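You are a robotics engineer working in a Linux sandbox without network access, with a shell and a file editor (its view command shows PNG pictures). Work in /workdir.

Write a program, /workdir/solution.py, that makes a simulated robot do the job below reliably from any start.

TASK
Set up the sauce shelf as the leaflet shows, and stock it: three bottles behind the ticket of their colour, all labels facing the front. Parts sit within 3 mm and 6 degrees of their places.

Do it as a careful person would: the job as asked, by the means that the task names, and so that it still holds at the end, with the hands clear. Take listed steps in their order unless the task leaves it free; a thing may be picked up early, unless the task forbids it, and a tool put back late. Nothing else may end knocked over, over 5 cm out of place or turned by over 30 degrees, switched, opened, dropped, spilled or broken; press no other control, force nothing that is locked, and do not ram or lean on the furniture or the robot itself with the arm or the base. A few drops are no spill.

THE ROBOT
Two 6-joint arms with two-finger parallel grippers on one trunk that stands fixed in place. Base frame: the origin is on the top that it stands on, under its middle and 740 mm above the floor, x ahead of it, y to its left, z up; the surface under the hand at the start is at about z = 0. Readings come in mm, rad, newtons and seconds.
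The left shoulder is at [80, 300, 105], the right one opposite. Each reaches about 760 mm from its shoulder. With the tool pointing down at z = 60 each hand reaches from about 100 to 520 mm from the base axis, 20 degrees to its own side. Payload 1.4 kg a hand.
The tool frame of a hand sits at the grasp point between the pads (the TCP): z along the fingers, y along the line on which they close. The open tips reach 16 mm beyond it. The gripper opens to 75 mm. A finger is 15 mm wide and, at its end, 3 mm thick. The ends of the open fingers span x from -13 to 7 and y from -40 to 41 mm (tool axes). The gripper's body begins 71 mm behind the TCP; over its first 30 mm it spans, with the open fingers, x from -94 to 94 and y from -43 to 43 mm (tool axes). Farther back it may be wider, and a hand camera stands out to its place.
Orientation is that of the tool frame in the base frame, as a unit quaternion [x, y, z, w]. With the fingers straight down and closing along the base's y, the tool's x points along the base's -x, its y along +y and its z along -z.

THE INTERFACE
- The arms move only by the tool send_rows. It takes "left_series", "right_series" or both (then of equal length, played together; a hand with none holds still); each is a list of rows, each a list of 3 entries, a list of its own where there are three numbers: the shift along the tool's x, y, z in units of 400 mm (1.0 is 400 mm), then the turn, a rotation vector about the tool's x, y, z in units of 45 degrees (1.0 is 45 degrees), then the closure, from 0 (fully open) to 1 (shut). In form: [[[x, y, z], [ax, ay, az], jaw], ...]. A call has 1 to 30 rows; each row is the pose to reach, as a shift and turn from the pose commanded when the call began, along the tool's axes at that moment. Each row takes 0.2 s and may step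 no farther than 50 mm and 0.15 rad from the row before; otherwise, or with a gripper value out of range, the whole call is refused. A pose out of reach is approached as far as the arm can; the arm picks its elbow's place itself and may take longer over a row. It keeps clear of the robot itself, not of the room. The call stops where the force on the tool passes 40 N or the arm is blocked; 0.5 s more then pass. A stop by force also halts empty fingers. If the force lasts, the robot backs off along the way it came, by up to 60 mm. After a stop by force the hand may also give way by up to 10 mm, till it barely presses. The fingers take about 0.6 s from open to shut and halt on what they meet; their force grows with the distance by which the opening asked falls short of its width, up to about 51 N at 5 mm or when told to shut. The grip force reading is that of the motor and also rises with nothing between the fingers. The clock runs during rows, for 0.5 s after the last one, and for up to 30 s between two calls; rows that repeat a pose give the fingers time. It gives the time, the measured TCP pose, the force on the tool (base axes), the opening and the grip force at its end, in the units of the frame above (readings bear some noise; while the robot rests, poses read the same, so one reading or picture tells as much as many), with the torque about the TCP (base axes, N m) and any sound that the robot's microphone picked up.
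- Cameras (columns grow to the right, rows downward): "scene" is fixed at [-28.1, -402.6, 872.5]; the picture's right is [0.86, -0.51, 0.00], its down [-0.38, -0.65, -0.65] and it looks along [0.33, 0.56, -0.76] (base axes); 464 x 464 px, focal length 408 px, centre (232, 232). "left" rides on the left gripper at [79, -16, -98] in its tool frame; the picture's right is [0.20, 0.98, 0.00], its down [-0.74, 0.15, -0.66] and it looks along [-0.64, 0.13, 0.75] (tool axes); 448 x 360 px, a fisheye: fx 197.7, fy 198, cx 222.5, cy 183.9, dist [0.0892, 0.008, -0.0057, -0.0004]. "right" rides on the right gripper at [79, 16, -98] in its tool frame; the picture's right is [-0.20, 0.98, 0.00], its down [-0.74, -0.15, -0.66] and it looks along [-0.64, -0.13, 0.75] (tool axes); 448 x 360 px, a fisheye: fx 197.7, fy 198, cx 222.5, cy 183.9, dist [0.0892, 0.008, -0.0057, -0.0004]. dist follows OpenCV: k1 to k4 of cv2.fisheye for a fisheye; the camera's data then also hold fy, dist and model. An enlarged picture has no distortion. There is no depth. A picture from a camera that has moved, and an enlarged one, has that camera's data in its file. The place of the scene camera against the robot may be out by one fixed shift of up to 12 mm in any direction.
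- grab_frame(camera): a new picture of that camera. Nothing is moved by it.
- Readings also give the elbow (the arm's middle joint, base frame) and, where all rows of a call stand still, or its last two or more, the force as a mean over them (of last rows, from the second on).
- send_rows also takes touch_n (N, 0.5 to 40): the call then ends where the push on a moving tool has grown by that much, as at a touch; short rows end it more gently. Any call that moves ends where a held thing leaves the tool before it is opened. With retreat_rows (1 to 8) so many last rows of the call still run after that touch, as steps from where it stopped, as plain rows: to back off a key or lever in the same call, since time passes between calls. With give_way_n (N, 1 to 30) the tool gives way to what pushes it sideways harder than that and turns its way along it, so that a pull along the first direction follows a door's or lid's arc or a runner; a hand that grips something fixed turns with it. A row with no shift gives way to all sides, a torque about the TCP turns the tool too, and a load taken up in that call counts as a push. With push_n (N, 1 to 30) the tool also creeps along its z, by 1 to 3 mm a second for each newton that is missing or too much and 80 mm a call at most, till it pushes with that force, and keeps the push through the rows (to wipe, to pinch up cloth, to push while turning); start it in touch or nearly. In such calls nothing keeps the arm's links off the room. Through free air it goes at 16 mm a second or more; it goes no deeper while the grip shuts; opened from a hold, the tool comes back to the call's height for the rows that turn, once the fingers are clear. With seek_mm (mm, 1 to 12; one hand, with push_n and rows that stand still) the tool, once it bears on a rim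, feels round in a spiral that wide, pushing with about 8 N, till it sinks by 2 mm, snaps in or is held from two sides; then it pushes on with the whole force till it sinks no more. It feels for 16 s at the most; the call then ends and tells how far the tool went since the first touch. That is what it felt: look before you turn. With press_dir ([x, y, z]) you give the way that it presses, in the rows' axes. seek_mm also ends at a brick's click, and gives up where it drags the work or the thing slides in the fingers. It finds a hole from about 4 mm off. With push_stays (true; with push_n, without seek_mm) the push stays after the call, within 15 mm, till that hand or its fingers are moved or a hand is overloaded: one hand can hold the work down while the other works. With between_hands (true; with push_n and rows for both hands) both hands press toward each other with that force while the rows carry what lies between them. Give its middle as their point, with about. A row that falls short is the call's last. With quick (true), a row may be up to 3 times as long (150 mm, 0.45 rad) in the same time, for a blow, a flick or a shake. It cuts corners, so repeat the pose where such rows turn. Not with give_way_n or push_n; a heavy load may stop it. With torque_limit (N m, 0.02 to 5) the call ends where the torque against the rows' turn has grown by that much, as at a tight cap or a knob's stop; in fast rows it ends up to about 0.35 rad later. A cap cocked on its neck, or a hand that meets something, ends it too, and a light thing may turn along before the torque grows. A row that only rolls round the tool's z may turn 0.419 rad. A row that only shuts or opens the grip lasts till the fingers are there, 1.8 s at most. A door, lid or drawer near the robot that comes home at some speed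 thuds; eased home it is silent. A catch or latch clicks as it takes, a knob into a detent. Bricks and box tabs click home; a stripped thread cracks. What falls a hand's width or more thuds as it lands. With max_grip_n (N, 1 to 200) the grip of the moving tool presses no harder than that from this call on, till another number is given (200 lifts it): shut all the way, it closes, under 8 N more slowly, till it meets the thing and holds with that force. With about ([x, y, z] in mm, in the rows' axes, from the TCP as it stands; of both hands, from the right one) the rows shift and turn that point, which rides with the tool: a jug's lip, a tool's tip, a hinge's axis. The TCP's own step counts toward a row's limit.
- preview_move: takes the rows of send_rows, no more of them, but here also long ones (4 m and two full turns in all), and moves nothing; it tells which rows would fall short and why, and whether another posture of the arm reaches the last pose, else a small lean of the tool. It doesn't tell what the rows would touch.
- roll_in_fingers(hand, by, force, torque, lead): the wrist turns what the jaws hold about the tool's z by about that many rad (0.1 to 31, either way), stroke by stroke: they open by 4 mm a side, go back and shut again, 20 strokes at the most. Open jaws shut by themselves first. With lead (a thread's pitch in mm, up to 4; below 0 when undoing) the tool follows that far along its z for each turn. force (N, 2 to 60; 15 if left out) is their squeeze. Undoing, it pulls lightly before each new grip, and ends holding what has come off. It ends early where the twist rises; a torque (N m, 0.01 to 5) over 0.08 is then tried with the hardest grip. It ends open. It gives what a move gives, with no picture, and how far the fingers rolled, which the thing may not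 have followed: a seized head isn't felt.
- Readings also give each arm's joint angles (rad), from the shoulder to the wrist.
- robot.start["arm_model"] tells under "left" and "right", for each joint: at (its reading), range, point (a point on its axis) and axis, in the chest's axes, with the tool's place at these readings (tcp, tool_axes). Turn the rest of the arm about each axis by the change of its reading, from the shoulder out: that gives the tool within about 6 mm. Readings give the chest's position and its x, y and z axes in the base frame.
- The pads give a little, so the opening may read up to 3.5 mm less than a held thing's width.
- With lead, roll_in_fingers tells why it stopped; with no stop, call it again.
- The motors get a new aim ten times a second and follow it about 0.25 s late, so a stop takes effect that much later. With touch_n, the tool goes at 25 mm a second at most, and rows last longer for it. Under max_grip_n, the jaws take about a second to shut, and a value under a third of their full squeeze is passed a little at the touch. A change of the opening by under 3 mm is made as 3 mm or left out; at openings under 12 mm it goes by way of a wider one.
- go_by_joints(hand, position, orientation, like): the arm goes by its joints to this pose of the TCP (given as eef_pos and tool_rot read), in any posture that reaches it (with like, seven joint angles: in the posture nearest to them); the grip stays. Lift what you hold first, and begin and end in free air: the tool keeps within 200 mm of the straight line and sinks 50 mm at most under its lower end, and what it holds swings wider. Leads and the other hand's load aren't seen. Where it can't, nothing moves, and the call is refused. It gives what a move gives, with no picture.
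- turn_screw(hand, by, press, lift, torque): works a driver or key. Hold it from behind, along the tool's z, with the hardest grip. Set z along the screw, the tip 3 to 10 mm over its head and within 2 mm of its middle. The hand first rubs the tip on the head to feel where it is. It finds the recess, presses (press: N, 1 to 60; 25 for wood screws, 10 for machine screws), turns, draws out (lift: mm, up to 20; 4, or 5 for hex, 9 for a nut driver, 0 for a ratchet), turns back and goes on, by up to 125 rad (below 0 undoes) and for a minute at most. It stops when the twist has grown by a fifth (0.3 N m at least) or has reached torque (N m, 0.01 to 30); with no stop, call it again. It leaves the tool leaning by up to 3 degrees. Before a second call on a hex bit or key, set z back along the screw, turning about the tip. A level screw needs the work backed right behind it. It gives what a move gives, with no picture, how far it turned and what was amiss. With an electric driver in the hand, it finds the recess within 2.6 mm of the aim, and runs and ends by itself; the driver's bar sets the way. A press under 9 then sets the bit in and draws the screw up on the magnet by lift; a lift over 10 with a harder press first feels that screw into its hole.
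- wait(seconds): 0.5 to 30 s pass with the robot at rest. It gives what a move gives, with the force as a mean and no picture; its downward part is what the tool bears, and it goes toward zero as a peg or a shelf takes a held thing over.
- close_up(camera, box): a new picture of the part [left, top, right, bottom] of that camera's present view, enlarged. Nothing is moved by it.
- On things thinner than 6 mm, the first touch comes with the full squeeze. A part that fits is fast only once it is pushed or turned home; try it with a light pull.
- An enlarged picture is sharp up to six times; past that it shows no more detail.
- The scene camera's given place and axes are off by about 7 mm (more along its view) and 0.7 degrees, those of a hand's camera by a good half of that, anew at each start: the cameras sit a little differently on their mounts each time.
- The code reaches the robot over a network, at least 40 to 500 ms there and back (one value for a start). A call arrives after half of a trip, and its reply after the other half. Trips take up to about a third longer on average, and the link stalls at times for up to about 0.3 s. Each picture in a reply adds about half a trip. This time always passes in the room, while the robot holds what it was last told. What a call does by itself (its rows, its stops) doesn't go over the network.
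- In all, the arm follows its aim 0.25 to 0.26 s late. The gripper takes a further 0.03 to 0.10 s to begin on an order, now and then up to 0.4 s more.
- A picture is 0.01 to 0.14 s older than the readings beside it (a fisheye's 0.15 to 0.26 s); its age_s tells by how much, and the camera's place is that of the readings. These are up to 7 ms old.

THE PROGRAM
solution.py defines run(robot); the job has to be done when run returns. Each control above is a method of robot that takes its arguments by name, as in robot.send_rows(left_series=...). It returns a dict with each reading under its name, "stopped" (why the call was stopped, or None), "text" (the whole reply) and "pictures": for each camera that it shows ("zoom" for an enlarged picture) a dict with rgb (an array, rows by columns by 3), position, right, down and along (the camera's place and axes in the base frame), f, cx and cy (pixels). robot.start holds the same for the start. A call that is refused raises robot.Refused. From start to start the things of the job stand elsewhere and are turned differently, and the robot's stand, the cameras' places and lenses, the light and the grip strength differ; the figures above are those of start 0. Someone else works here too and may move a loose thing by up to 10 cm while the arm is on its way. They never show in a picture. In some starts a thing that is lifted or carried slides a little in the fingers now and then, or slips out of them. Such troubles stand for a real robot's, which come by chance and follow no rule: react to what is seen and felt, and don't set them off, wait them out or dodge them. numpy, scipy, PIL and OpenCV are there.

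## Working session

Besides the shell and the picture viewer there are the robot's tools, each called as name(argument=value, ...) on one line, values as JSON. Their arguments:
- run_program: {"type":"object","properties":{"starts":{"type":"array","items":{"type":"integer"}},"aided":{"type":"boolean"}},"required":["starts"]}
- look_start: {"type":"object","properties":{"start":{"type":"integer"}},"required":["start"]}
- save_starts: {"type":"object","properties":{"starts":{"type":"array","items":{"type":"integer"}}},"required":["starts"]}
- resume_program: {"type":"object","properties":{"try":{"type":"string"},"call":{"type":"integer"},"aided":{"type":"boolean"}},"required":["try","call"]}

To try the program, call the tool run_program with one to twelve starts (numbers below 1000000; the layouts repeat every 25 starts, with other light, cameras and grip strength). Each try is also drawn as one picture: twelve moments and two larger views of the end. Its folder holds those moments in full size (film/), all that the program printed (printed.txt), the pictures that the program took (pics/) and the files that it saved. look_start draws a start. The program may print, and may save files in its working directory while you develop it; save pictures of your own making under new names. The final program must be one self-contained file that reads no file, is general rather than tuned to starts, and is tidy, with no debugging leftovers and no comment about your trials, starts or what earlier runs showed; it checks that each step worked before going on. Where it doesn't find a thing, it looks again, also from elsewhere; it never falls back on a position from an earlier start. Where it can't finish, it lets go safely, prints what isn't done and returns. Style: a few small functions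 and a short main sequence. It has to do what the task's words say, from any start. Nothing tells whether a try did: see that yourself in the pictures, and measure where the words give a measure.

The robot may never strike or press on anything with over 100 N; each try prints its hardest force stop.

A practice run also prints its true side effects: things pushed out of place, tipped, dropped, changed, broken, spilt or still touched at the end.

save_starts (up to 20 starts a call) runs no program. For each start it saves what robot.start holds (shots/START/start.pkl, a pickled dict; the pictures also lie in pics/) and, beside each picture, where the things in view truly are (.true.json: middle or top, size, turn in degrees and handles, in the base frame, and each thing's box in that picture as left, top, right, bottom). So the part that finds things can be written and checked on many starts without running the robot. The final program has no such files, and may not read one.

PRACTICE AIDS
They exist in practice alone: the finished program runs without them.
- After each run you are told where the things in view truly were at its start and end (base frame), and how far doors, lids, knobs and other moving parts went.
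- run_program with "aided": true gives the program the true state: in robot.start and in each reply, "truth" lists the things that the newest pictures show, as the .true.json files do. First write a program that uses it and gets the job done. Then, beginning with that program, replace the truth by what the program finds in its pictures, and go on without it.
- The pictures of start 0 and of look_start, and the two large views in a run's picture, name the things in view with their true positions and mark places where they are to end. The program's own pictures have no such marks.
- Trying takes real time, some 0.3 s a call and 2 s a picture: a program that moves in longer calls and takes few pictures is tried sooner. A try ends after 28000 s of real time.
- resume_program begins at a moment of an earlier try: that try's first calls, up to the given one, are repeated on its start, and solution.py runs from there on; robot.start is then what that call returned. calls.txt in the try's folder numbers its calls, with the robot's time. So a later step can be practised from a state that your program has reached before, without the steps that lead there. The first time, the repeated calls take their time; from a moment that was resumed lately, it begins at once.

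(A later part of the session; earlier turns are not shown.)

```bash
cd /workdir && cat src/label.py src/room.py src/motion.py
```

```text
from body import *

LABEL_ANGLES, LABEL_HEIGHTS = np.arange(-180.0, 180), np.arange(12, 76, 0.5)
PAPER_AND_INK = {"green bottle": ((0.1, 0.45, 0.18), (0.7, 0.75, 0.65)),
                 "yellow bottle": ((0.75, 0.6, 0.07), (0.15, 0.12, 0.05)),
                 "black bottle": ((0.12, 0.15, 0.14), (0.75, 0.7, 0.5))}


def label_print(name):
    """The side of a bottle, unrolled: patches of (from, to) degrees, (from, to) height and colour."""
    paper, ink = np.array(PAPER_AND_INK[name])
    letters = [(a - 4, a + 4, 47.5, 55, 0.55) for a in (-43, -34, -24, -13, 2.2, 12.3, 22.5, 33.5, 44)]
    inked = [(-103, 103, 18.2, 69.6, 0), (-103, 103, 66.5, 67.5, 1), (-103, 103, 20.5, 21.5, 1), (-98, -74, 27, 62, 0.08),
             (-33, 33, 59, 62.5, 0.55), (-29, 29, 27.5, 33.5, 0.8), (-33, 33, 23, 25, 0.4), *letters]
    patches = [(*place, paper + share * (ink - paper)) for *place, share in inked]
    patches += [(-16, 6, 38.5, 43, (0.7, 0.13, 0.08)), (6, 18, 40, 43, (0.7, 0.13, 0.08)),
                (64.5, 99.5, 28.4, 48.8, 0.75), (66.5, 97, 33, 47.3, 0.4)]
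    image = np.zeros((len(LABEL_HEIGHTS), len(LABEL_ANGLES), 3)) + (0.28, 0.15, 0.13)
    for a, b, low, high, colour in patches:
        image[np.ix_((LABEL_HEIGHTS >= low) & (LABEL_HEIGHTS < high), (LABEL_ANGLES >= a) & (LABEL_ANGLES < b))] = colour
    return image


def relief(image, weight):
    """Colours without the shading round the bottle."""
    image = np.log(cv2.GaussianBlur(image, (0, 0), 1.2) + 0.12)
    return image - (image * weight[..., None]).sum(0) / (weight.sum(0)[:, None] + 1e-6)


def unrolled(cell, picture, bottle):
    """The bottle's side as the picture shows it: its points, colours and how well each is seen."""
    normals = np.c_[np.sin(rad(LABEL_ANGLES)), -np.cos(rad(LABEL_ANGLES)), 0 * LABEL_ANGLES]
    points = 25 * normals + LABEL_HEIGHTS[:, None, None] * UP
    C = inv(picture.T) @ bottle.T
    eye, uv = inv(C)[:3, 3], picture.project(carry(C, points))
    weight = ramp(((eye - points) * normals).sum(2) / norm(eye - points), 0.15, 0.5) * picture.shows(uv)
    for other in cell.things:
        if other is not bottle and norm(other.T[:3, 3] - bottle.T[:3, 3]) < 300:
            seen = weight > 0
            weight[seen] *= ~behind(points[seen], eye, inv(bottle.T) @ other.T, other.shape.boxes, 2.0)
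    return points, sample(picture.balanced(), uv), weight


def round_about(a, b):
    """Sums of products of two unrolled sides, for each turn of the second."""
    return np.fft.irfft(np.fft.rfft(a, axis=1) * np.conj(np.fft.rfft(b, axis=1)), axis=1)


def match_label(cell, picture, bottle):
    """The label's best fit: its score, its lead over other turns, its turn, its rise and where it is seen."""
    points, colours, weight = unrolled(cell, picture, bottle)
    if weight.sum() < 1500:
        return 0.0, 0.0, 0.0, 0.0, None
    seen, printed = relief(colours, weight), relief(label_print(bottle.shape.name), np.ones(weight.shape))
    rises, scores = np.arange(-10, 11), []
    for rise in rises:
        wanted = np.roll(printed, rise, 0)
        power = round_about(weight, (wanted ** 2).sum(2)).sum(0)
        scores.append(round_about(seen * weight[..., None], wanted).sum((0, 2)) / np.sqrt(power + 0.002 * weight.sum()))
    scores = np.array(scores) / np.sqrt((seen ** 2 * weight[..., None]).sum() + 1e-6)
    rise, shift = np.unravel_index(scores.argmax(), scores.shape)
    around = np.roll(scores.max(0), -shift)
    on_label = weight * np.roll(abs(LABEL_ANGLES) < 106, shift)
    middle = (points * on_label[..., None]).sum((0, 1)) / (on_label.sum() + 1e-6)
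    return around[0], around[0] - around[20:-20].max(), wrap(rad(shift)), rises[rise] / 2, middle


def read_label(cell, picture, bottle):
    """Learns from a picture which way a bottle's label faces; tells whether it could be read."""
    score, lead, turned, rise, middle = match_label(cell, picture, bottle)
    if score < 0.58 or lead < 0.03:
        return False
    if abs(turned) > rad(5) or not bottle.labelled:
        bottle.doubt([0, 0, 0, 0, 0, 3.0])
    C = inv(picture.T) @ bottle.T @ flat(0, 0, turned, rise)
    J = pixel_motion(picture, C, carry(flat(0, 0, -turned), [middle]))[1][0]
    cell.belief.pin(picture.camera, bottle, C, J / (0.6 * norm(J[:, :3]).mean()))
    picture.T, bottle.labelled = picture.camera.T, True
    return True
from label import *

# For each sphere of an arm: the room that it needs, and how much any further room counts.
SIZES = np.diff([0, *GROUPS, GROUPS[-1] + LINKS[-1][2]])
NEED, WORTH = np.repeat([[2, 2, 8, 10, 8, 14, 14, 12, 12], [1, 1, 1, 1, 1, 6, 2, 1, 1]], SIZES, 1)
FAR, APART = 25.0, 34.0
SWING = np.array([400.0, 400.0, 350.0, 220.0, 180.0, 120.0])
RAISED = ((-0.3, 1.47, 1.42), (0.0, 1.15, 1.45), (0.25, 0.95, 1.45), (-0.2, 1.15, 1.45), (-0.6, 1.9, 1.45), (-0.65, 2.25, 1.4))
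Load = namedtuple("Load", "shape in_hand")


def from_boxes(local, half, radius):
    """How far points, given from the middles of boxes, lie from them."""
    out = abs(local) - half
    side = norm(np.maximum(out[..., :2] + radius[..., None], 0)) - radius
    return np.hypot(np.maximum(side, 0), np.maximum(out[..., 2], 0))


def distances(points, T, boxes):
    """How far points lie from the nearest of the boxes at pose T."""
    return from_boxes(carry(inv(T), points)[..., None, :] - boxes[:, :3], boxes[:, 3:6], boxes[:, 6]).min(-1)


def from_segment(points, a, b):
    along = (b - a)[..., None, :]
    points = points - a[..., None, :]
    share = np.clip((points * along).sum(-1) / (along * along).sum(-1), 0, 1)
    return norm(points - share[..., None] * along)


def is_round(shape):
    return shape.boxes[0, 6] > 0


def outline(shape):
    """Some points on a shape's edges, or round its rims."""
    if is_round(shape):
        return np.array([(x, y, z) for r, z in ((25, 0), (25, 28), (25, 56), (25, 84), (CAP_RADIUS, 118))
                         for x, y in arc(0, 0, r, np.arange(0, 360, 30))])
    points = shape.edges[:, :3]
    return points[np.unique(np.round(points / 16), axis=0, return_index=True)[1]]


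def with_slide(points):
    """The points of a load, and its lowest ones once more, as if it had slid down in the fingers."""
    return np.vstack([points, points[points[:, 2] < points[:, 2].min() + 14] - 10 * UP])


def arm_boxes(arm, q):
    """An arm as an obstacle to the other one."""
    centres, radii = arm.balls(q, arm.opening)
    keep = np.r_[0:GROUPS[1]:5, GROUPS[1]:len(radii)]
    radii = radii[keep] + np.where(keep < GROUPS[1], 14, APART)
    return np.eye(4), np.c_[centres[keep], radii, radii, 0.85 * radii, radii]


class Room:
    """Tells how much room an arm has to spare in the cell as it is now."""

    def __init__(self, cell, arm, gap, load=None, skip=(), other_at=None):
        self.arm, self.gap, self.load = arm, gap, load
        self.points = carry(load.in_hand, with_slide(outline(load.shape))) if load else np.zeros((0, 3))
        other = cell.other(arm)
        solids = [(t.T, t.shape.boxes) for t in cell.things if t not in skip and t is not arm.held]
        solids += [*cell.bounds.values(), arm_boxes(other, other.q if other_at is None else other_at)]
        self.axes = np.vstack([np.tile(T[:3, :3], (len(boxes), 1, 1)) for T, boxes in solids])
        self.middle = np.vstack([carry(T, boxes[:, :3]) for T, boxes in solids])
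        self.size = np.vstack([boxes[:, 3:] for _, boxes in solids])
        self.reach = (abs(self.axes) @ self.size[:, :3, None])[..., 0] + FAR

    def __call__(self, Q):
        return np.concatenate([np.zeros(0)] + [self.spare(Q[i:i + 40]) for i in range(0, len(Q), 40)])

    def spare(self, Q):
        centres, radii = self.arm.balls(Q, self.gap)
        centres = np.concatenate([centres, carry(self.arm.fk(Q), self.points)], 1)
        radii, worth = np.pad(radii + NEED, (0, len(self.points))), np.r_[WORTH, np.ones(len(self.points))]
        room = np.minimum(centres[..., 2] - radii, FAR)
        low, high = centres.min(0) - radii[:, None], centres.max(0) + radii[:, None]
        ball, solid = (abs((low + high)[:, None] / 2 - self.middle) < (high - low)[:, None] / 2 + self.reach).all(2).nonzero()
        if len(ball):
            local = (centres[:, ball].swapaxes(0, 1) - self.middle[solid, None]) @ self.axes[solid]
            far = from_boxes(local, self.size[solid, None, :3], self.size[solid, 3:]) - radii[ball, None]
            balls_near, first = np.unique(ball, return_index=True)
            room[:, balls_near] = np.minimum(room[:, balls_near], np.minimum.reduceat(far, first).T)
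        own, hand = chain(self.arm.side, Q)[1], np.r_[:GROUPS[4], len(NEED):len(radii)]
        for a, b, radius in ((own[:, 0] * [1, 1, 0], own[:, 0], 50), (own[:, 0], own[:, 1], 45)):
            room[:, hand] = np.minimum(room[:, hand], from_segment(centres[:, hand], a, b) - radii[hand] - radius)
        return (room * worth).min(1)


def way_length(a, b):
    return norm((a - b) * SWING)


def route(room, start, end, rng, efforts=(250, 500, 1000)):
    """Joint positions that lead from start to end with room to spare, or None."""
    arm, ends = room.arm, np.array([start, end])
    at_ends = np.minimum(room(ends) - 1.5, 4.0)

    def free(Q):
        fits = room(Q) >= np.minimum((at_ends + 0.15 * way_length(Q[:, None], ends)).min(1), 18.0)
        if room.load:
            upright = (arm.fk(np.vstack([ends, Q])) @ room.load.in_hand)[:, 2, 2]
            fits &= upright[2:] > min(0.75, upright[:2].min() - 0.1)
        return fits

    def joined(a, b):
        Q = np.linspace(a, b, int(way_length(a, b) / 10) + 2)
        return free(Q[1::5]).all() and free(Q).all()

    if joined(start, end):
        return [end]
    first = arm.fk(start)
    line = [first @ twist(untwist(inv(first) @ arm.fk(end)) * share) for share in np.linspace(0, 1, 7)]
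    line = arm.ik(np.array([raised(T, height) for T in line for height in (0, 40, 90)]))[0]
    over = [np.r_[q[0], posture + arm.error[1:4], q[4:]] for q in np.linspace(start, end, 4) for posture in RAISED]
    for count in efforts:
        along = np.clip(rng.uniform(-0.5, 1.5, (count, 1)), 0, 1)
        noise = rng.normal([0, -0.7, -0.1, 0.2, 0, 0], 0.8, (count, 6)) * rng.uniform(0.04, 0.5, (count, 1))
        nodes = np.clip(start + along * (end - start) + noise, LOW + 0.06 + arm.error, HIGH - 0.06 + arm.error)
        nodes = np.vstack([line, over, nodes])
        nodes = nodes[(arm.ik(arm.fk(nodes))[1] > 0.03) & (abs(arm.ik(arm.fk(nodes))[0] - nodes) < 0.01).all(1)]
        nodes = np.vstack([ends, nodes[free(nodes)][:20 + count // 4]])
        cost, known = way_length(nodes[:, None], nodes) + 40, set()
        for _ in range(count):
            before = dijkstra(csr_matrix(cost), indices=0, return_predecessors=True)[1]
            if before[1] < 0:
                break
            path = [1]
            while path[0]:
                path.insert(0, before[path[0]])
            for i, j in zip(path, path[1:]):
                if (i, j) not in known and not joined(nodes[i], nodes[j]):
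                    cost[i, j] = cost[j, i] = 0
                    for k in (i, j):
                        cost[k] *= 1.02 ** (k > 1)
                    break
                known.add((i, j))
            else:
                return list(nodes[path[1:]])
    return None
from room import *

STIFFNESS = np.array([80.0, 80.0, 80.0, 10.0, 10.0, 10.0]) * 1000
DRAG = np.array([4.0, 10.0, 10.0, 10.0, 9.0, 7.0]) / 1000
PARKED = {"left": np.array([1.0, -0.3, 1.47, 1.42, 0, 0]), "right": np.array([-1.0, -0.3, 1.47, 1.42, 0, 0])}


class Setback(Exception):
    """A step did not work out."""


def load_of(arm):
    return Load(arm.held.shape, arm.held.on_parent) if arm.held else None


def room_of(cell, arm, skip=()):
    return Room(cell, arm, max(arm.gap, arm.opening), load_of(arm), skip)


def commands_for(arm, Q):
    """The commands that bring the soft joints to Q, with what the hand carries."""
    commands = Q - arm.error
    if arm.held:
        middle = arm.held.on_parent @ [*arm.held.shape.boxes[0, :3], 1]
        heights = (fk(arm.side, Q[..., None, :] + 1e-4 * np.eye(7, 6, -1)) @ middle)[..., 2]
        commands = commands + WEIGHTS.get(arm.held.shape.name, 0.0) * (heights[..., 1:] - heights[..., :1]) * 1e4 / STIFFNESS
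    return commands


def strain(arm):
    """How far each joint trails its command."""
    return arm.command - commands_for(arm, arm.q)


def jump(cell, arm, command):
    T = fk(arm.side, command)
    cell.take(cell.robot.go_by_joints(hand=arm.side, position=T[:3, 3].tolist(), like=joints_to(arm.side, command.tolist()),
                                      orientation=Rotation.from_matrix(T[:3, :3]).as_quat().tolist()))
    arm.command = command


def play(cell, arm, commands):
    """Sends commanded joint angles as rows."""
    commands = np.clip(commands, LOW + 0.002, HIGH - 0.002)
    for chunk in np.split(commands, range(22, len(commands), 22)):
        steps = [untwist(T) for T in inv(fk(arm.side, arm.command)) @ fk(arm.side, chunk)]
        rows = [[(x[:3] / 400).tolist(), (x[3:] / rad(45)).tolist(), 1 - arm.opening / 75] for x in steps]
        reply = cell.take(cell.robot.send_rows(**{arm.side + "_series": rows}))
        arm.command = chunk[-1]
        lag = norm(fk(arm.side, arm.command)[:3, 3] - fk(arm.side, arm.read)[:3, 3])
        trouble = reply["stopped"] or "out of reach" * ("out of reach" in reply["text"]) or "held back" * int(lag > 36)
        if trouble:
            arm.command = np.clip(arm.read, LOW + 0.002, HIGH - 0.002)
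            with contextlib.suppress(cell.robot.Refused):
                jump(cell, arm, arm.command)
            raise Setback(f"the {arm.side} arm stopped short ({trouble})")


def grip(cell, arm, opening, rows=1):
    arm.opening = float(opening)
    play(cell, arm, [arm.command] * rows)


def follow(cell, arm, path, mm=36.0):
    """Moves through joint positions, so many mm a row, with a soft start and end and a lead for friction."""
    path = [arm.q, *path]
    dense = np.vstack([np.linspace(a, b, 2 + int(way_length(a, b) / 5)) for a, b in zip(path, path[1:])])
    T = fk(arm.side, dense)
    turned = Rotation.from_matrix((inv(T[:-1]) @ T[1:])[:, :3, :3]).magnitude()
    done = np.r_[0, np.cumsum(np.maximum(norm(np.diff(T[:, :3, 3], axis=0)) / mm, turned / 0.115))]
    count = int(done[-1] + 3)
    pace = np.cumsum(np.minimum(np.minimum(np.arange(count), np.arange(count)[::-1]) * 0.35 + 0.3, 1))
    share = np.r_[pace / pace[-1], 1]
    Q = np.array([np.interp(share * done[-1], done, column) for column in dense.T]).T
    turns = np.clip(4 * np.diff(Q, axis=0, prepend=[arm.q]), -0.008, 0.008)
    leads = itertools.accumulate(turns, lambda lead, more: np.clip(lead + more, -DRAG, DRAG), initial=strain(arm))
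    play(cell, arm, commands_for(arm, Q) + list(leads)[1:])


def straight(start, end):
    x = untwist(inv(start) @ end)
    return [start @ twist(x * share) for share in np.linspace(0, 1, 2 + int(norm(x[:3]) / 10))[1:]]


def glide(cell, arm, *poses, mm=14.0):
    """Moves the tool along straight lines."""
    poses = [arm.T, *poses]
    Q, margin = arm.ik(np.array([T for a, b in zip(poses, poses[1:]) for T in straight(a, b)]))
    if margin.min() < -0.03:
        raise Setback(f"a pose is out of the {arm.side} arm's reach")
    follow(cell, arm, Q, mm)


def nudge(cell, arm, T, mm=6.0):
    """Moves a short way to T, leaning on the joints' friction as hard as it has taken so far."""
    goal = arm.ik(T)[0]
    free = commands_for(arm, goal)
    command = free + np.clip(arm.command + goal - arm.q - free, -0.035, 0.035)
    play(cell, arm, np.linspace(arm.command, command, 2 + int(way_length(arm.command, command) / mm))[1:])


def settle(cell, arm, T, points=((0, 0, 0), (50, 0, 0)), within=1.0, tries=3):
    """Nudges until these points of the tool are where they are at pose T."""
    for _ in range(tries):
        if (norm(carry(T, points) - carry(arm.T, points)) > within).any():
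            nudge(cell, arm, T)


def swoop(cell, arm, start, goal, trim):
    """Backs off to start and goes on to goal. Every joint takes a run-up, so that it drags alike each time.

    The trim is added to the commands; the one that would have been right is returned."""
    a, b = arm.ik(np.array([start, goal]))[0]
    side = np.where(a - b > -0.004, 1, -1)
    a, top, b = commands_for(arm, np.array([a, b + side * np.maximum(abs(a - b), 2 * DRAG + 0.004), b]))
    end = b - side * DRAG + trim
    play(cell, arm, [(arm.command + a) / 2, a, top, *np.linspace(top, end, 6), end])
    return np.clip(strain(arm) + side * DRAG, -0.02, 0.02)


def travel(cell, arm, q, skip=()):
    path = route(room_of(cell, arm, skip), arm.q, q, cell.rng)
    if path is None:
        raise Setback(f"no free way for the {arm.side} arm")
    follow(cell, arm, path)


def park(cell, arm):
    if abs(arm.read - PARKED[arm.side]).max() > 0.06:
        travel(cell, arm, PARKED[arm.side] + arm.error)


def rise(cell, arm):
    """Takes the arm from where it starts up and back, before anything is known of the bench."""
    pan, start = arm.read[0], fk(arm.side, arm.read)[:3, 3]
    jump(cell, arm, ik(arm.side, pose(start + [0, 0, 45], tool_axes(pan, 0.15)))[0])
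    glide(cell, arm, pose(start + [0, 0, 145], tool_axes(pan, 0.65)), mm=30)
    follow(cell, arm, [np.r_[pan, PARKED[arm.side][1:]]])


def viewpoints(cell, arm, point, distance, liking):
    """Free joint positions from which the hand's camera sees a point, the best first."""
    pan = np.arctan2(*(point - BASE[arm.side])[1::-1])
    Q = cell.rng.uniform([pan - 0.9, -1.0, 0.6, 0.2, -0.9, -1.9], [pan + 0.9, 1.2, 2.7, 1.45, 0.9, 1.9], (30000, 6))
    Q = Q[((Q - arm.error > LOW + 0.06) & (Q - arm.error < HIGH - 0.06)).all(1)]
    T = arm.fk(Q)
    eyes = (T @ arm.camera.on_parent)[:, :3, 3]
    rays, far = point - eyes, norm(point - eyes)
    facing = (T[:, :3, :3] @ [-0.35, 0, 0.937] * rays).sum(1) / far
    score = 10 * facing - abs(far - distance) / 120 + liking(Q, rays / far[:, None])
    Q = Q[np.argsort(-score + 9 * (facing < 0.9))[:400]]
    return Q[room_of(cell, arm)(Q) > 12]


def look_from(cell, arm, point, distance=260, liking=lambda Q, rays: -rays[:, 2]):
    """Takes the hand to where its camera sees the point well."""
    park(cell, cell.other(arm))
    for q in viewpoints(cell, arm, np.asarray(point, float), distance, liking)[:4]:
        path = route(room_of(cell, arm), arm.q, q, cell.rng, (250,))
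        if path is not None:
            follow(cell, arm, path)
            return True
    return False
```

```bash
cd /workdir && cat src/survey.py; cat tmp/recorder.py
```

```text
from motion import *

ALL_YAWS = rad(np.arange(0, 360, 5))


def fixed(*boxes):
    return np.eye(4), np.array(boxes)


def corners_of(thing):
    return carry(thing.T, outline(thing.shape))


def middle_of(thing):
    return at(thing.T, thing.shape.boxes[0, :3])


def nearest_arm(cell, point):
    """The nearest arm whose hand is empty."""
    return min(cell.arms.values(), key=lambda arm: (arm.held is not None, norm(point - BASE[arm.side])))


def taken_by(cell, margin, but=None):
    """A test of which points of the bench lie near the robot, the leaflet or a known thing."""
    solids = [(t.T, t.shape.boxes) for t in cell.things if t.parent is None and t is not but] + [cell.bounds["leaflet"]]

    def taken(points):
        near = [distances(points + [0, 0, 10], *solid) < margin for solid in solids]
        return np.any(near + [norm(points - base) < 80 for base in BASE.values()] + [points[:, 0] < 70], 0)
    return taken


def sweep(cell):
    """Raises both arms and pans them over the bench; returns the pictures."""
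    for arm in cell.arms.values():
        rise(cell, arm)
    pictures = []
    for arm in (cell.arms["right"], cell.arms["left"]):
        follow(cell, cell.other(arm), [PARKED[cell.other(arm).side]])
        for share in (-0.9, -0.2, 0.4, 1.0):
            follow(cell, arm, [PARKED[arm.side] * [share, 1, 1, 1, 1, 1]])
            pictures.append(cell.snap(arm.side))
            if arm.side == "left" and share in (-0.9, 1.0):
                pictures.append(cell.snap("scene"))
    return pictures


def redraw(cell, pictures):
    """Brings the places that pictures were taken from up to date with the belief."""
    for picture in pictures:
        arm = picture.camera.parent
        hand = arm.fk(picture.read + cell.belief.x[arm.offset]) if arm else np.eye(4)
        picture.T = hand @ picture.camera.on_parent


def best_turn(cell, picture, thing, T, turns, sigma):
    """Tries the thing at T in several turns, and takes the one whose edges fit the picture."""
    shares = []
    for yaw in turns:
        thing.put(None, T @ flat(0, 0, yaw), sigma)
        match = cell.match(picture, thing, whole=True)
        shares.append(match.share * (match.count > 40))
    thing.put(None, T @ flat(0, 0, turns[np.argmax(shares)]), sigma)
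    return cell.locate(picture, thing, whole=True)


def find_block(cell, pictures, thing, turns, sigma, middle=(300, 150), span=560, yaws=ALL_YAWS):
    """Finds the deck, the rack or the ticket holder by its colours, and makes sure by a close look."""
    for _, T in likely_places(pictures, cell.spots_of(thing), middle, span, yaws, 6, 3, 90, taken_by(cell, 12, thing)):
        thing.put(None, T, sigma)
        arm = nearest_arm(cell, T[:3, 3])
        for distance in (260, 320):
            if look_from(cell, arm, middle_of(thing), distance):
                pictures.append(cell.snap(arm.side))
                if best_turn(cell, pictures[-1], thing, T, turns, sigma):
                    return
    raise Setback(f"the {thing.shape.name} was not found")


def calibrate(cell, arm, pictures, things):
    """Learns the arm's joint errors and camera mount from views of the deck with the wrist bent each way."""
    for wrist in ((0.0, 0.0), (0.5, 1.2), (-0.5, 1.2), (-0.5, -1.2), (0.5, -1.2), (0.0, 0.0)):
        if look_from(cell, arm, middle_of(cell.deck), 280, lambda Q, rays: -rays[:, 2] - abs(Q[:, 4:] - wrist).sum(1)):
            pictures.append(cell.snap(arm.side))
            for thing in things:
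                cell.locate(pictures[-1], thing, whole=True, count=100)


def find_leaflet(cell, pictures):
    """Finds the leaflet, which tells where the room ends."""
    middle = cell.deck.T[:2, 3] + [200, 0]
    (_, T), = likely_places(pictures, LEAFLET.spots, middle, 200, rad(np.arange(-120, -59, 3)), 6)
    stand = LEAFLET.boxes + [0, -8, 0, 5, 0, 0, 0]
    beside = LEAFLET.boxes + [850, 0, 0, 280, 0, 0, 0]
    cell.bounds["leaflet"] = T, stand
    cell.bounds["next leaflet"] = flat(max(T[0, 3], 530), T[1, 3], -np.pi / 2), beside
    cell.bounds["back wall"] = fixed(box((T[0, 3] + 160, -900, 0), (1400, 1400, 900)))


def find_side_wall(cell, pictures):
    """Finds where the bench ends beyond the rack."""
    least = at(cell.rack.T, (0, IN_RACK["board"], 0))[1] + 160
    points = np.array([[(x, least + y, 0) for y in range(-40, 200, 5)] for x in range(0, 500, 20)])
    views = [sample(p.colours()[BENCH] * p.clear, p.see(points)) > 0.5 for p in pictures if p.name == "left"]
    beyond = 5 * np.percentile(np.cumprod(views, 2).sum(2).max(0), 80) - 50
    cell.bounds["side wall"] = fixed(box((-600, least + max(beyond, 0), 0), (1400, 1400, 900)))


def away(cell, shape):
    """A thing that is yet to be found."""
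    return cell.add(shape, None, flat(0, 0, 0, -900), np.zeros(6))


def find_fixtures(cell, pictures):
    cell.bounds["mast"] = fixed(box((-65, -50, 0), (50, 50, 700), 50))
    cell.bounds["unseen"] = fixed(box((170, -900, 0), (900, 900, 130)), box((60, -200, 0), (200, 220, 130)))
    cell.bounds["leaflet"] = fixed(box((500, -900, 0), (900, 900, 260)))
    cell.deck, cell.rack, cell.holder = (away(cell, shape) for shape in (DECK, RACK, HOLDER))
    for y in IN_RACK["divider"]:
        cell.add(DIVIDER, cell.rack, flat(0, y, 0, RACK_TOP), SEATED)
    for shape, z in ((FENCE, RACK_TOP), (HEADER, 5.0), (BOARD, RACK_TOP)):
        cell.add(shape, cell.rack, flat(0, IN_RACK[shape.name], 0, z), SEATED)
    for x in IN_HOLDER:
        cell.add(ANY_TICKET, cell.holder, flat(x, 0, 0, HOLDER_TOP), SEATED)
    (_, T), = likely_places(pictures, cell.spots_of(cell.rack), (300, 200), 560, ALL_YAWS, 8)
    cell.rack.put(None, T, on_bench(15, 4))
    cell.bounds["side wall"] = fixed(box((-600, at(T, (0, IN_RACK["board"], 0))[1] + 165, 0), (1400, 1400, 900)))
    cell.bounds["rack"] = T, np.array([box((-110, 95, 0), (110, 125, 185))])
    find_block(cell, pictures, cell.deck, rad([0, 90, 180, 270]), spread((15, 15, 0), (0, 0, 4)))
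    find_leaflet(cell, pictures)
    calibrate(cell, cell.arms["left"], pictures, [cell.deck])
    redraw(cell, pictures)
    find_block(cell, pictures, cell.rack, [0.0, np.pi], on_bench(10, 3))
    del cell.bounds["rack"]
    calibrate(cell, cell.arms["right"], pictures, [cell.deck, cell.rack])
    cell.locate(cell.snap("scene"), cell.deck)
    redraw(cell, pictures)
    find_leaflet(cell, pictures)
    find_side_wall(cell, pictures)
    find_block(cell, pictures, cell.holder, [0.0], on_bench(6, 3))


def inspect(cell, picture, thing, whole=False, share=0.6):
    """Locates a thing in an enlarged part of the picture, which is returned if the thing is there."""
    zoom = cell.zoom(picture.name, np.vstack([corners_of(t) for t in (cell.family(thing) if whole else [thing])]))
    if not cell.locate(zoom, thing, whole, share=share):
        return None
    if is_round(thing.shape):
        read_label(cell, zoom, thing)
    picture.T = zoom.T
    return zoom


def colour_at(picture, thing, points):
    """Whether a thing is green, yellow or black at these points."""
    r, g, b = np.median(sample(picture.balanced(), picture.see(carry(thing.T, points))), 0) + 0.03
    return "yellow" if b < 0.6 * min(r, g) else "green" if r < 0.72 * g else "black"


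def read_tickets(cell, pictures):
    """Finds out each ticket's colour, and turns its frame so that the print is on its front."""
    arm, across = nearest_arm(cell, middle_of(cell.holder)), cell.holder.T[:3, 1]
    band, face = TICKETS["green"].spots[:, :3], np.array(spots(0, 1, (-18, -10, -4, 6, 18), [0], (6, 14, 20)))[:, :3]
    for side in np.array([1, 1, -1, 1]) * np.sign(across[0]):
        if not look_from(cell, arm, middle_of(cell.holder), 240, lambda Q, rays: 2 * side * rays @ across):
            continue
        pictures.append(cell.snap(arm.side))
        zoom, tickets = inspect(cell, pictures[-1], cell.holder, whole=True), cell.named("ticket")
        names = [colour_at(zoom, ticket, band) for ticket in tickets] if zoom else []
        if set(names) == set(TICKETS):
            for ticket, name in zip(tickets, names):
                colours = sample(zoom.balanced(), zoom.see(carry(ticket.T, face)))
                printed = np.ptp(np.percentile(np.log(colours[:, 2] / colours[:, 1].clip(0.02) + 0.1), (15, 85))) > 0.5
                turned = printed == (at(inv(ticket.T), zoom.T[:3, 3])[1] > 0)
                ticket.shape = TICKETS[name]
                ticket.put(cell.holder, ticket.local @ flat(0, 0, np.pi * turned), SEATED)
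            return
    raise Setback("the tickets could not be told apart")


def in_sight(cell, point, eyes, thing):
    """From which of the eyes the other things leave a point of a thing in view."""
    others = [t for t in cell.things if t is not thing and norm(t.T[:2, 3] - point[:2]) < 260]
    return ~np.any([behind(eyes, point, t.T, t.shape.boxes, 5.0) for t in others] + [eyes[:, 2] < 0], 0)


def confirm_bottle(cell, picture, bottle):
    """Keeps a bottle that may be there if a close look shows its cap, else forgets it."""
    zoom = inspect(cell, picture, bottle, share=0.68)
    twice = any(norm(other.T[:2, 3] - bottle.T[:2, 3]) < 48 for other in cell.named("bottle") if other is not bottle)
    if zoom and not twice:
        bottle.shape = BOTTLES[colour_at(zoom, bottle, BOTTLES["green"].spots[:9, :3])]
    else:
        cell.remove(bottle)


def well_seen(cell, picture, bottle):
    around = {t: inv(bottle.T) @ t.T for t in cell.things}
    C = inv(picture.T) @ bottle.T
    return norm(at(C, (0, 0, 110))) < 300 and len(edges_in_view(picture, [bottle], C, around)) > 56


def overlook(cell, pictures, aims):
    for aim in aims:
        arm = nearest_arm(cell, np.r_[aim, 0] - [0, 60, 0])
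        if look_from(cell, arm, (*aim, 100), 230):
            pictures.append(cell.snap(arm.side))


def find_bottles(cell, pictures, middle, span):
    """Looks for the bottles that are missing, by their caps."""
    for attempt in range(4):
        redraw(cell, pictures)
        taken, maybe = taken_by(cell, 20), []
        for shape in BOTTLES.values():
            missing = 3 - len(cell.named(shape.name))
            if missing > 0:
                places = likely_places(pictures, shape.spots, middle, span, [0.0], 3, missing + attempt // 2, 45, taken)
                maybe += [cell.add(shape, None, T, on_bench(6, 1)) for _, T in places]
        while maybe:
            first, side = max(maybe, key=lambda b: b.T[1, 3]), turn(2, (0, 1, -1, 0.5)[attempt])[:, 0]
            point = at(first.T, (0, 0, 90))
            arm = nearest_arm(cell, point - [0, 80, 0])
            look_from(cell, arm, point, 220, lambda Q, rays: rays @ side - 3 * abs(rays[:, 2] + 0.75))
            pictures.append(cell.snap(arm.side))
            for bottle in [b for b in maybe if b is first or well_seen(cell, pictures[-1], b)]:
                maybe.remove(bottle)
                confirm_bottle(cell, pictures[-1], bottle)


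def find_again(cell, thing):
    """Looks round where a thing stood on the bench and is no more."""
    was, pictures = thing.T, []
    overlook(cell, pictures, was[:2, 3] + [(0, 0), (40, 70), (40, -70)])
    if is_round(thing.shape):
        cell.remove(thing)
        return find_bottles(cell, pictures, was[:2, 3], 180)
    try:
        find_block(cell, pictures, thing, [0.0], on_bench(8, 3), was[:2, 3], 160, yaw_of(was) + rad(np.arange(-45, 46, 3)))
    except Setback:
        thing.put(None, was, on_bench(4, 2))
        raise


def map_clutter(cell, pictures):
    """Marks what else stands on the bench, in place of the cover over all that was unseen."""
    xs, ys = np.arange(90, 700, 15.0), np.arange(-600, 780, 15.0)
    points, views, bare = np.array(list(itertools.product(xs, ys, [0.0]))), 0.0, 0.0
    for picture in pictures:
        eye, uv = picture.T[:3, 3], picture.see(points)
        seen = picture.shows(uv) * ramp(eye[2] / norm(eye - points), 0.35, 0.9)
        for thing in cell.things:
            seen[seen > 0] *= ~behind(points[seen > 0], eye, thing.T, thing.shape.boxes, 8.0)
        r, g, b = np.moveaxis(np.log(sample(picture.balanced(), uv) + 0.02), -1, 0)
        views, bare = views + seen, bare + seen * (abs(r - g + 0.28) < 0.2) * (abs(b - g + 0.195) < 0.155)
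    clutter = np.where(views > 0.5, (bare < 0.45 * views) & ~taken_by(cell, 22)(points), ~taken_by(cell, 90)(points))
    clutter = cv2.morphologyEx(np.uint8(clutter.reshape(len(xs), -1)), cv2.MORPH_OPEN, np.ones((3, 3)))
    runs = [(x, np.flatnonzero(np.diff(np.r_[0, row, 0])).reshape(-1, 2)) for x, row in zip(xs, clutter)]
    cell.bounds["unseen"] = fixed(box((800, 0, 0), (810, 10, 10)),
                                  *(box((x - 10, ys[a] - 10, 0), (x + 10, ys[b - 1] + 10, 110)) for x, ends in runs for a, b in ends))


def survey(cell):
    """Finds all that the job needs, and learns how the arms truly stand."""
    pictures = sweep(cell)
    find_fixtures(cell, pictures)
    read_tickets(cell, pictures)
    y = cell.deck.T[1, 3]
    overlook(cell, pictures, [(300, y - 180), (330, y - 330), (480, y - 280)])
    find_bottles(cell, pictures, (380, y - 150), 420)
    redraw(cell, pictures)
    map_clutter(cell, pictures)
# ---- development only
import pickle as _pk, time as _tm, sys as _sys, traceback as _tb
_LOG = open("log.pkl", "wb")
_N = [0, 0.0]
_SAY = open("say.txt", "w")
def _state(cell):
    ix = {id(t): i for i, t in enumerate(cell.things)}
    fr = lambda f: dict(part=f.part, local=f.local, name=f.shape.name if f.shape else None, white=getattr(f, "white", None),
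                        extra={k: v for k, v in vars(f).items() if k not in ("belief", "shape", "part", "parent", "local", "white", "home")},
                        home=f.home and (ix.get(id(f.home.parent)), f.home.local),
                        parent=None if f.parent is None else getattr(f.parent, "side", ix.get(id(f.parent))))
    return dict(x=cell.belief.x.copy(), P=cell.belief.P.copy(), things=[fr(t) for t in cell.things], cams={k: fr(c) for k, c in cell.cameras.items()},
                bounds=dict(cell.bounds), arms={s: dict(read=a.read, gap=a.gap, grasp=a.grasp and tuple(a.grasp), command=a.command, opening=a.opening, held=ix.get(id(a.held))) for s, a in cell.arms.items()})
def _dump(**k):
    _pk.dump(dict(k, call=_N[0], clock=_N[1]), _LOG); _LOG.flush()
def say(*a):
    a = [str(x).replace("np.float64", "").replace("array", "") for x in a]
    print(f"[{_N[0]} {_N[1]:.0f}s c{_tm.process_time():.0f}]", *a, flush=True, file=_SAY)
def mark(cell):
    _dump(kind="mark", state=_state(cell)); say("MARK")
class _Rec:
    def __init__(s, robot):
        s.r, s.start, s.Refused, s.last = robot, robot.start, robot.Refused, None
        _dump(kind="start", reply=dict(robot.start))
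    def __getattr__(s, name):
        def call(**k):
            _N[0] += 1
            r = getattr(s.r, name)(**k); _N[1] = r.get("clock", _N[1]); s.last = r
            _dump(kind="call", name=name, args=k, reply={a: b for a, b in r.items() if a != "pictures"})
            if r.get("stopped") or "out of reach" in r["text"]: say("STOP", r.get("stopped"), [l for l in r["text"].split("\n") if "reach" in l])
            if "sound" in r["text"] or "heard" in r["text"]: say("SOUND", [l for l in r["text"].split("\n") if "sound" in l or "heard" in l])
            return r
        return call
_init, _snap, _locate, _match = Cell.__init__, Cell.snap, Cell.locate, Cell.match
def _i(s, robot): _init(s, _Rec(robot)); _CELL.append(s)
_CELL = []
def _s(s, name, box=None):
    p = _snap(s, name, box); r = s.robot.last
    _dump(kind="snap", cam=name, box=box, data=r["pictures"][name if box is None else "zoom"], truth=r.get("truth"), state=_state(s), by=[f.name for f in _tb.extract_stack()[-5:-1]])
    return p
def _m(s, *a, **k): m = _match(s, *a, **k); s.last = getattr(s, "last", []) + [(m.count, round(m.share, 2))]; return m
def _l(s, picture, thing, *a, **k):
    s.last = []; before = inv(picture.camera.T) @ thing.T; ok = _locate(s, picture, thing, *a, **k); e = untwist(inv(before) @ inv(picture.camera.T) @ thing.T)
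    say("   locate", thing.shape.name, "ok" if ok else "NO", s.last, e[:3].round(1), np.degrees(e[3:]).round(1)); return ok
Cell.__init__, Cell.snap, Cell.locate, Cell.match = _i, _s, _l, _m
np.set_printoptions(precision=2, suppress=True, linewidth=200)
def _after(name, f, before=None):
    g = globals().get(name)
    def w(*a, **k):
        if before: before(*a, **k)
        r = g(*a, **k); f(r, *a, **k); return r
    globals()[name] = w
def _hold(h): return (h.arm.side[0], round(h.ease, 2), h.grasp.tool[:3, 3].round(), round(np.degrees(np.arctan2(-h.grasp.tool[2, 0], -h.grasp.tool[2, 2]))), round(h.grasp.width), h.way[0, 1:3, 3].round())
def _deg(x): return (x * [1, 1, 1, 57.3, 57.3, 57.3]).round(1)
_H = [None]
_after("choose", lambda r, *a: say("PLAN", r[0].shape.name, [_hold(h) for leg in r[1] for h in leg]), lambda cell, *a: mark(cell))
_after("insert", lambda *a: None, lambda cell, arm, hold: _H.__setitem__(0, hold))
_after("swoop", lambda r, cell, arm, *a: say("swoop", feet_off(arm.held, _H[0].place)[[0, -1]].round(1).tolist(), (r * 1000).round()))
_after("lower", lambda r, cell, arm, hold, a, b: say("lower", b, feet_off(arm.held, hold.place)[[0, -1]].round(1).tolist()))
_after("look_at_feet", lambda r, cell, arm, hold: say("feet", feet_off(arm.held, hold.place)[[0, -1]].round(1).tolist()))
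_after("stand", lambda r, cell, arm, hold: say("stood", feet_off(arm.held, hold.place).round(1).tolist()))
_after("pick_up", lambda r, cell, thing, hold: say("HELD gap", hold.arm.gap, _deg(untwist(thing.local @ hold.grasp.tool))))
_after("let_go", lambda r, cell, hold: say("SITS", _H[1].shape.name, _deg(untwist(inv(hold.place.local) @ _H[1].on_parent))), lambda cell, hold: _H.__setitem__(slice(1, 2), [hold.arm.held]))
_after("recover", lambda *a: None, lambda cell, trouble: (say("SETBACK", trouble), cell.snap("scene")))
_after("review", lambda r, cell: [say("REVIEW", t.shape.name, _deg(untwist(t.on_parent))) for t in cell.family(cell.deck)[1:]], mark)
def _wrap(run):
    def go(robot):
        try: run(robot)
        except Exception as e: say('CRASH', _tb.format_exc())
        else: say("FINISHED")
        finally:
            if _CELL:
                _CELL[0].snap("scene"); _dump(kind="end", state=_state(_CELL[0]))
                for t in _CELL[0].things: say("END", t.shape.name, t.T[:3, 3].round(1), round(np.degrees(yaw_of(t.T)), 1))
    return go
if "run" in globals(): run = _wrap(run)
```

```bash
cd /workdir && cat src/plan.py
```

```text
from survey import *

# A place is a pose on a parent (None is the bench). Grasps are poses of the tool on a thing, each with
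# the width between the pads and the poses that the tool can back off to. A way is a list of poses
# that lead into a place, in its axes. A hold is a grasp at one place, and a leg joins two holds.
Place = namedtuple("Place", "parent local")
Grasp = namedtuple("Grasp", "tool width exits merit")
Hold = namedtuple("Hold", "ease arm grasp place outside way")
Leg = namedtuple("Leg", "pick put")


def kind(thing):
    return thing.shape.name.split()[-1]


def opening_for(thing, grasp, letting_go):
    return grasp.width + (7.0 if letting_go else 15.0) + 10 * (thing.shape is BOARD)


def feet_of(thing):
    """The points with which a thing first meets its place."""
    boxes = thing.shape.boxes
    boxes = boxes[boxes[:, 2] - boxes[:, 5] < (boxes[:, 2] - boxes[:, 5]).min() + 1]
    return np.vstack([boxes[:, :3] + boxes[:, 3:6] * (side, 0, -1) for side in (-1, 1)])


def depth_at(thing, place):
    """How deep a thing sits in what it stands on."""
    if kind(thing) == "header" and place.parent:
        return POCKET if place.parent.shape is BOARD else RACK_TOP - place.local[2, 3]
    return -feet_of(thing)[0, 2]


def place_of(thing):
    return Place(thing.parent, thing.on_parent)


def pose_of(place):
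    return place.parent.T @ place.local if place.parent else place.local


def trial_grasps(shape):
    """Rows of x, z, heading, lean, width and merit."""
    if is_round(shape):
        return [(0, 114, heading, lean, 2 * CAP_RADIUS, 1 - abs(lean - 25) / 300)
                for heading in range(0, 360, 10) for lean in (-30, -20, -10, 0, 10, 20, 30, 35, 40, 45, 50, 60)]
    half, thick, top = shape.boxes[0, 3:6] * [1, 2, 2]
    depths = {"header": (1, 6, 14, 26), "board": (10, 30, 55, 85, 110, 125)}.get(shape.name, (7,))
    by_faces = [(x * half, top - depth, heading, lean, thick, 1 - 0.3 * abs(x) - abs(lean - 15) / 400)
                for x in (-0.88, -0.6, -0.3, 0, 0.3, 0.6, 0.88) if abs(x) * half < half - 10
                for depth in depths for heading in (0, 180) for lean in range(-60, 101, 10)]
    by_edges = [(0, top - depth, heading, lean, 2 * half, 0.4 + depth / 100)
                for depth in (0, 6) for heading in (-90, 90) for lean in (-10, 0, 10, 20)]
    return by_faces + by_edges * ("ticket" in shape.name)


def exit_along(shape, tool, direction):
    """Where the open hand is clear of a thing after moving that way, if it is not in its own way."""
    poses = pose(np.outer(np.arange(0.0, 125, 10), direction)) @ tool
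    hand = np.vstack([PALM, BRACKET * [1, 0, 1, 1]])
    free = (distances(carry(poses, hand[:, :3]), np.eye(4), shape.boxes) - hand[:, 3]).min(1) > 8
    clear = distances(carry(poses, FINGER[:, :3] * [1, 0, 1]), np.eye(4), shape.boxes).min(1) > 10
    clear[:3] = False
    return poses[clear.argmax()] if clear.any() and free[:clear.argmax() + 1].all() else None


def grasps_for(shape):
    """The grasps in which the pads lie well on a thing and the rest of the hand is clear of it."""
    grasps = []
    for x, z, heading, lean, width, merit in trial_grasps(shape):
        tool = pose((x, 0, z), tool_axes(rad(heading), rad(lean)))
        exits = [exit_along(shape, tool, direction) for direction in (-tool[:3, 2], UP, (np.sign(x), 0, 0.2))]
        exits = [T for T in exits if T is not None]
        if exits and distances(at(tool, (0, 0, 8))[None], np.eye(4), shape.boxes) < 1:
            grasps.append(Grasp(tool, width, np.array((exits * 3)[:3]), merit))
    return grasps


GRASPS = {shape.name: grasps_for(shape) for shape in (DIVIDER, FENCE, BOARD, HEADER, *TICKETS.values(), *BOTTLES.values())}


def load_room(cell, thing, poses):
    """How far a thing at each of these poses stays from the others."""
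    points = carry(poses, outline(thing.shape))
    solids = [(t.T, t.shape.boxes) for t in cell.things if t is not thing] + list(cell.bounds.values())
    return np.min([distances(points, T, boxes).min(-1) for T, boxes in solids
                   if (abs(carry(inv(T), poses[:, :3, 3])[:, None] - boxes[:, :3]) < boxes[:, 3:6] + 220).all(2).any()]
                  + [np.full(len(poses), 99.0)], 0)


def way_of(thing, steps):
    """Poses from rows of how far a thing's foot is to the back and up, and how many degrees it leans."""
    foot, steps = pose(feet_of(thing).mean(0)), np.array(steps, float)
    return foot @ pose(np.c_[0 * steps[:, 0], steps[:, :2]], turn(0, rad(steps[:, 2]))) @ inv(foot)


def ways_to(cell, thing, place):
    """The ways into or out of a place that the thing fits through, each with its merit."""
    depth, parent = depth_at(thing, place), place.parent.shape.name if place.parent else None
    aside = {"board": 14, "fence": -10, "ticket": -5, "header": -16}.get(kind(thing), 0) * np.sign(place.local[0, 0])
    if is_round(thing.shape) and parent:
        ways = [(merit - abs(tilt) / 60, [(-ahead - 15, 66, tilt), (-ahead, 55, tilt * (ahead > 20)), (-ahead, 8, tilt * ahead / 200), (0, 6, 0)])
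                for merit, ahead in ((1.0, 24), (0.93, 48), (0.85, 95), (0.6, -1)) for tilt in (0, -12, 12)
                if place.local[1, 3] - ahead > ROWS_Y[-1] - 6]
    elif is_round(thing.shape):
        ways = [(1.0, [(0, 140, 0), (0, 14, 0)]), (0.9, [(0, 24, 0), (0, 14, 0)])]
    elif parent is None:
        return [(1.0, np.array([np.eye(4)] * 2))]
    else:
        ways = [(merit, [(aside * (parent != "rack"), depth + up, 0), (0, depth + min(up - 1, 14), 0)])
                for merit, up in ((1.0, 50), (0.96, 24), (0.88, 9))]
        # Tabs that are nearly out of their slots have room to lean.
        ways += [(0.9 - abs(tilt) / 25, [(0, depth + 11, 1.5 * tilt), (0, depth + 3, tilt), (0, depth - 7, 0.4 * tilt), (0, depth - 14, 0.1 * tilt)])
                 for tilt in (-7, -3.5, 3.5, 7) if thing.shape is BOARD]
    ways = [(merit, way_of(thing, [*steps, (0, 0, 0)])) for merit, steps in ways]
    least, checked = -3.5 if is_round(thing.shape) else 0.5, 2 if thing.shape is BOARD else -1
    return [(merit, way) for merit, way in ways if load_room(cell, thing, pose_of(place) @ way[:checked]).min() > least]


def reach_ease(arm, tools, exact=True):
    return ramp(arm.ik(tools)[1], *((-0.02, 0.14) if exact else (-0.02, 0.06)))


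def holds_at(cell, thing, place, arm, grasps, letting_go, other_at=None):
    """For each grasp, how easily the hand gets at a thing in a place and moves it in or out."""
    T, ways, holds = pose_of(place), ways_to(cell, thing, place), []
    for _, alike in itertools.groupby(grasps, lambda grasp: grasp.width):
        alike = list(alike)
        tools, exits = np.array([g.tool for g in alike]), np.array([g.exits for g in alike]).swapaxes(0, 1)
        room = Room(cell, arm, opening_for(thing, alike[0], letting_go), skip=[thing],
                    other_at=PARKED[cell.other(arm).side] if other_at is None else other_at)
        best = [Hold(0.0, arm, grasp, place, None, None) for grasp in alike]

        def ease_of(poses, so_far, exact):
            ease = np.minimum(so_far, reach_ease(arm, T @ poses, exact))
            ease[ease > 0] = np.minimum(ease[ease > 0], ramp(room(arm.ik(T @ poses[ease > 0])[0]), -2.0, 4.0))
            return ease

        for merit, way in ways:
            ease = np.array([merit * hold.grasp.merit > hold.ease for hold in best], float)
            for i, step in enumerate(way[::-1]):
                ease = ease_of(step @ tools, ease, i == 0 and way[0, 2, 2] > 0.9999)
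            outside = pose(exits[..., :3, 3], way[0, :3, :3] @ exits[..., :3, :3])
            outs = np.array([ease_of(poses, ease, False) * (1 - 0.02 * i) for i, poses in enumerate(outside)])
            best = [max(hold, Hold(merit * hold.grasp.merit * outs[out, i], arm, hold.grasp, place, outside[out, i], way),
                        key=lambda hold: hold.ease) for i, (hold, out) in enumerate(zip(best, outs.argmax(0)))]
        holds += best
    return holds


def joints_at(hold, step):
    return hold.arm.ik(pose_of(hold.place) @ hold.way[step] @ hold.grasp.tool)[0]


def worth(legs):
    """How promising a plan is: every hold should be easy, and the ways few and short."""
    ease = np.prod([hold.ease for leg in legs for hold in leg]) * 0.7 ** (len(legs) - 1)
    return ease and ease * (1 - sum(way_length(*(joints_at(hold, 0) for hold in leg)) for leg in legs) / 9000)


def has_route(cell, thing, leg):
    """Whether the arm can get from where the thing has been lifted to where it starts down."""
    arm, grasp = leg.pick.arm, leg.pick.grasp
    room = Room(cell, arm, grasp.width, Load(thing.shape, inv(grasp.tool)), [thing], PARKED[cell.other(arm).side])
    return route(room, *(joints_at(hold, 0) for hold in leg), cell.rng, (250,)) is not None


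def some_of(cell, holds, count):
    """A varied choice among the better holds."""
    eases = np.array([hold.ease for hold in holds])
    return [holds[i] for i in sorted(np.argsort(-eases * cell.rng.uniform(0, 1, len(holds)) ** 2)[:count]) if eases[i] > 0]


def also_at(cell, thing, place, holds, letting_go, other_at=None):
    """The grasps of these holds at another place: pairs of the hold there and the hold that it came from."""
    return [pair for arm, own in ((arm, [h for h in holds if h.arm is arm]) for arm in cell.arms.values()) if own
            for pair in zip(holds_at(cell, thing, place, arm, [h.grasp for h in own], letting_go, other_at), own)]


def best_at(cell, thing, place, holds, letting_go, other_at=None, luck=0.1):
    pairs = also_at(cell, thing, place, holds, letting_go, other_at)
    return max(pairs, key=lambda pair: pair[0].ease * pair[1].ease * cell.rng.uniform(1 - luck, 1))


def halfway_places(cell, thing):
    """Where a grasp could be changed: the bench for a bottle, a free slot for a ticket, else the air."""
    if kind(thing) == "ticket":
        slots = [(cell.holder, x, 0, HOLDER_TOP) for x in IN_HOLDER] + [(cell.deck, x, TICKET_Y, DECK_TOP) for x in LANES.values()]
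        return [Place(parent, flat(x, y, yaw, z)) for parent, x, y, z in slots for yaw in (0, np.pi)
                if all(norm(at(parent.T, (x, y, z)) - t.T[:3, 3]) > 20 for t in cell.named("ticket") if t is not thing)]
    if is_round(thing.shape):
        spots = np.array([*itertools.product(np.arange(130, 520, 30.0), np.arange(-330, 560, 30.0), [0]), thing.T[:3, 3] * [1, 1, 0]])
        spots, tilts = spots[~taken_by(cell, 45, thing)(spots)], [0]
    else:
        spots, tilts = np.array(list(itertools.product((230, 300, 370), (-120, -40, 40, 120), (130, 170, 220)))), (-25, 0, 25)
    turns = (turn(2, rad(np.arange(0, 360, 15)))[:, None] @ turn(1, rad(tilts))).reshape(-1, 3, 3)
    return [Place(None, T) for T in pose(spots[:, None], turns).reshape(-1, 4, 4)]


def relays(cell, thing, picks, puts):
    """Pairs of legs with a change of grasp between them."""
    picks, puts, places, found = some_of(cell, picks, 40), some_of(cell, puts, 40), halfway_places(cell, thing), []
    poses, in_air = np.array([pose_of(place) for place in places]), kind(thing) not in ("bottle", "ticket")
    promise = np.prod([np.max([h.ease * h.grasp.merit * reach_ease(h.arm, poses @ h.grasp.tool)
                               * reach_ease(h.arm, raised(poses @ h.grasp.tool, 50), False) for h in holds], 0)
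                       for holds in (picks, puts)], 0)
    order = np.argsort(-promise * (cell.rng.uniform(0.8, 1, len(poses)) - norm(poses[:, :2, 3] - thing.T[:2, 3]) / 3000))[:1200]
    if in_air:
        order = order[load_room(cell, thing, poses[order]) > 35]
    for i in order[:70]:
        put, pick = best_at(cell, thing, places[i], picks, True, luck=0.8 if in_air else 0.1)
        if put.ease:
            onward = best_at(cell, thing, places[i], puts, False, joints_at(put, -1) if in_air else None)
            if in_air and onward[0].ease:
                put, _ = best_at(cell, thing, places[i], [pick], True, joints_at(onward[0], -1))
            found.append([Leg(pick, put), Leg(*onward)])
        if sum(worth(legs) > 0.45 * promise.max() for legs in found) > 3:
            break
    return found


def first_with_route(cell, thing, options, least=0.0):
    options = sorted((legs for legs in options if worth(legs) > least), key=worth, reverse=True)
    return next((legs for legs in options[:3] + options[3::6][:4] if all(has_route(cell, thing, leg) for leg in legs)), [])


def present_hold(arm):
    """The hold that an arm has on its load, which may have slid since it was taken."""
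    tool, grasp = inv(arm.held.on_parent), arm.grasp
    grasp = grasp._replace(tool=tool, exits=tool @ inv(grasp.tool) @ grasp.exits)
    return Hold(1.0, arm, grasp, Place(None, arm.held.T), None, np.array([np.eye(4)] * 2))


def plan(cell, thing, places, may_relay=True, luck=0.0):
    """The legs that bring a thing to one of the places; none if no way is found. Luck varies the choice."""
    grasps = [g._replace(merit=g.merit * cell.rng.uniform(1 - luck, 1)) for g in GRASPS[thing.shape.name]]

    def holds(place, letting_go):
        return [h for arm in cell.arms.values() for h in holds_at(cell, thing, place, arm, grasps, letting_go) if h.ease]

    picks = [present_hold(thing.parent)] if isinstance(thing.parent, Arm) else holds(place_of(thing), False)
    legs = first_with_route(cell, thing, [[Leg(pick, put)] for place in places for put, pick in also_at(cell, thing, place, picks, True)])
    if not may_relay or (legs and worth(legs) > 0.5):
        return legs
    sides = [(picks, [hold for place in places for hold in holds(place, True)])]
    if kind(thing) not in ("bottle", "ticket"):
        sides = [([h for h in picks if h.arm is arm], [h for h in sides[0][1] if h.arm is not arm]) for arm in cell.arms.values()]
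    for these, those in sides:
        least = worth(legs) if legs else 0.0
        if these and those and 0.55 * max(hold.ease for hold in these) * max(hold.ease for hold in those) > least:
            legs = first_with_route(cell, thing, relays(cell, thing, these, those), least) or legs
    return legs
```

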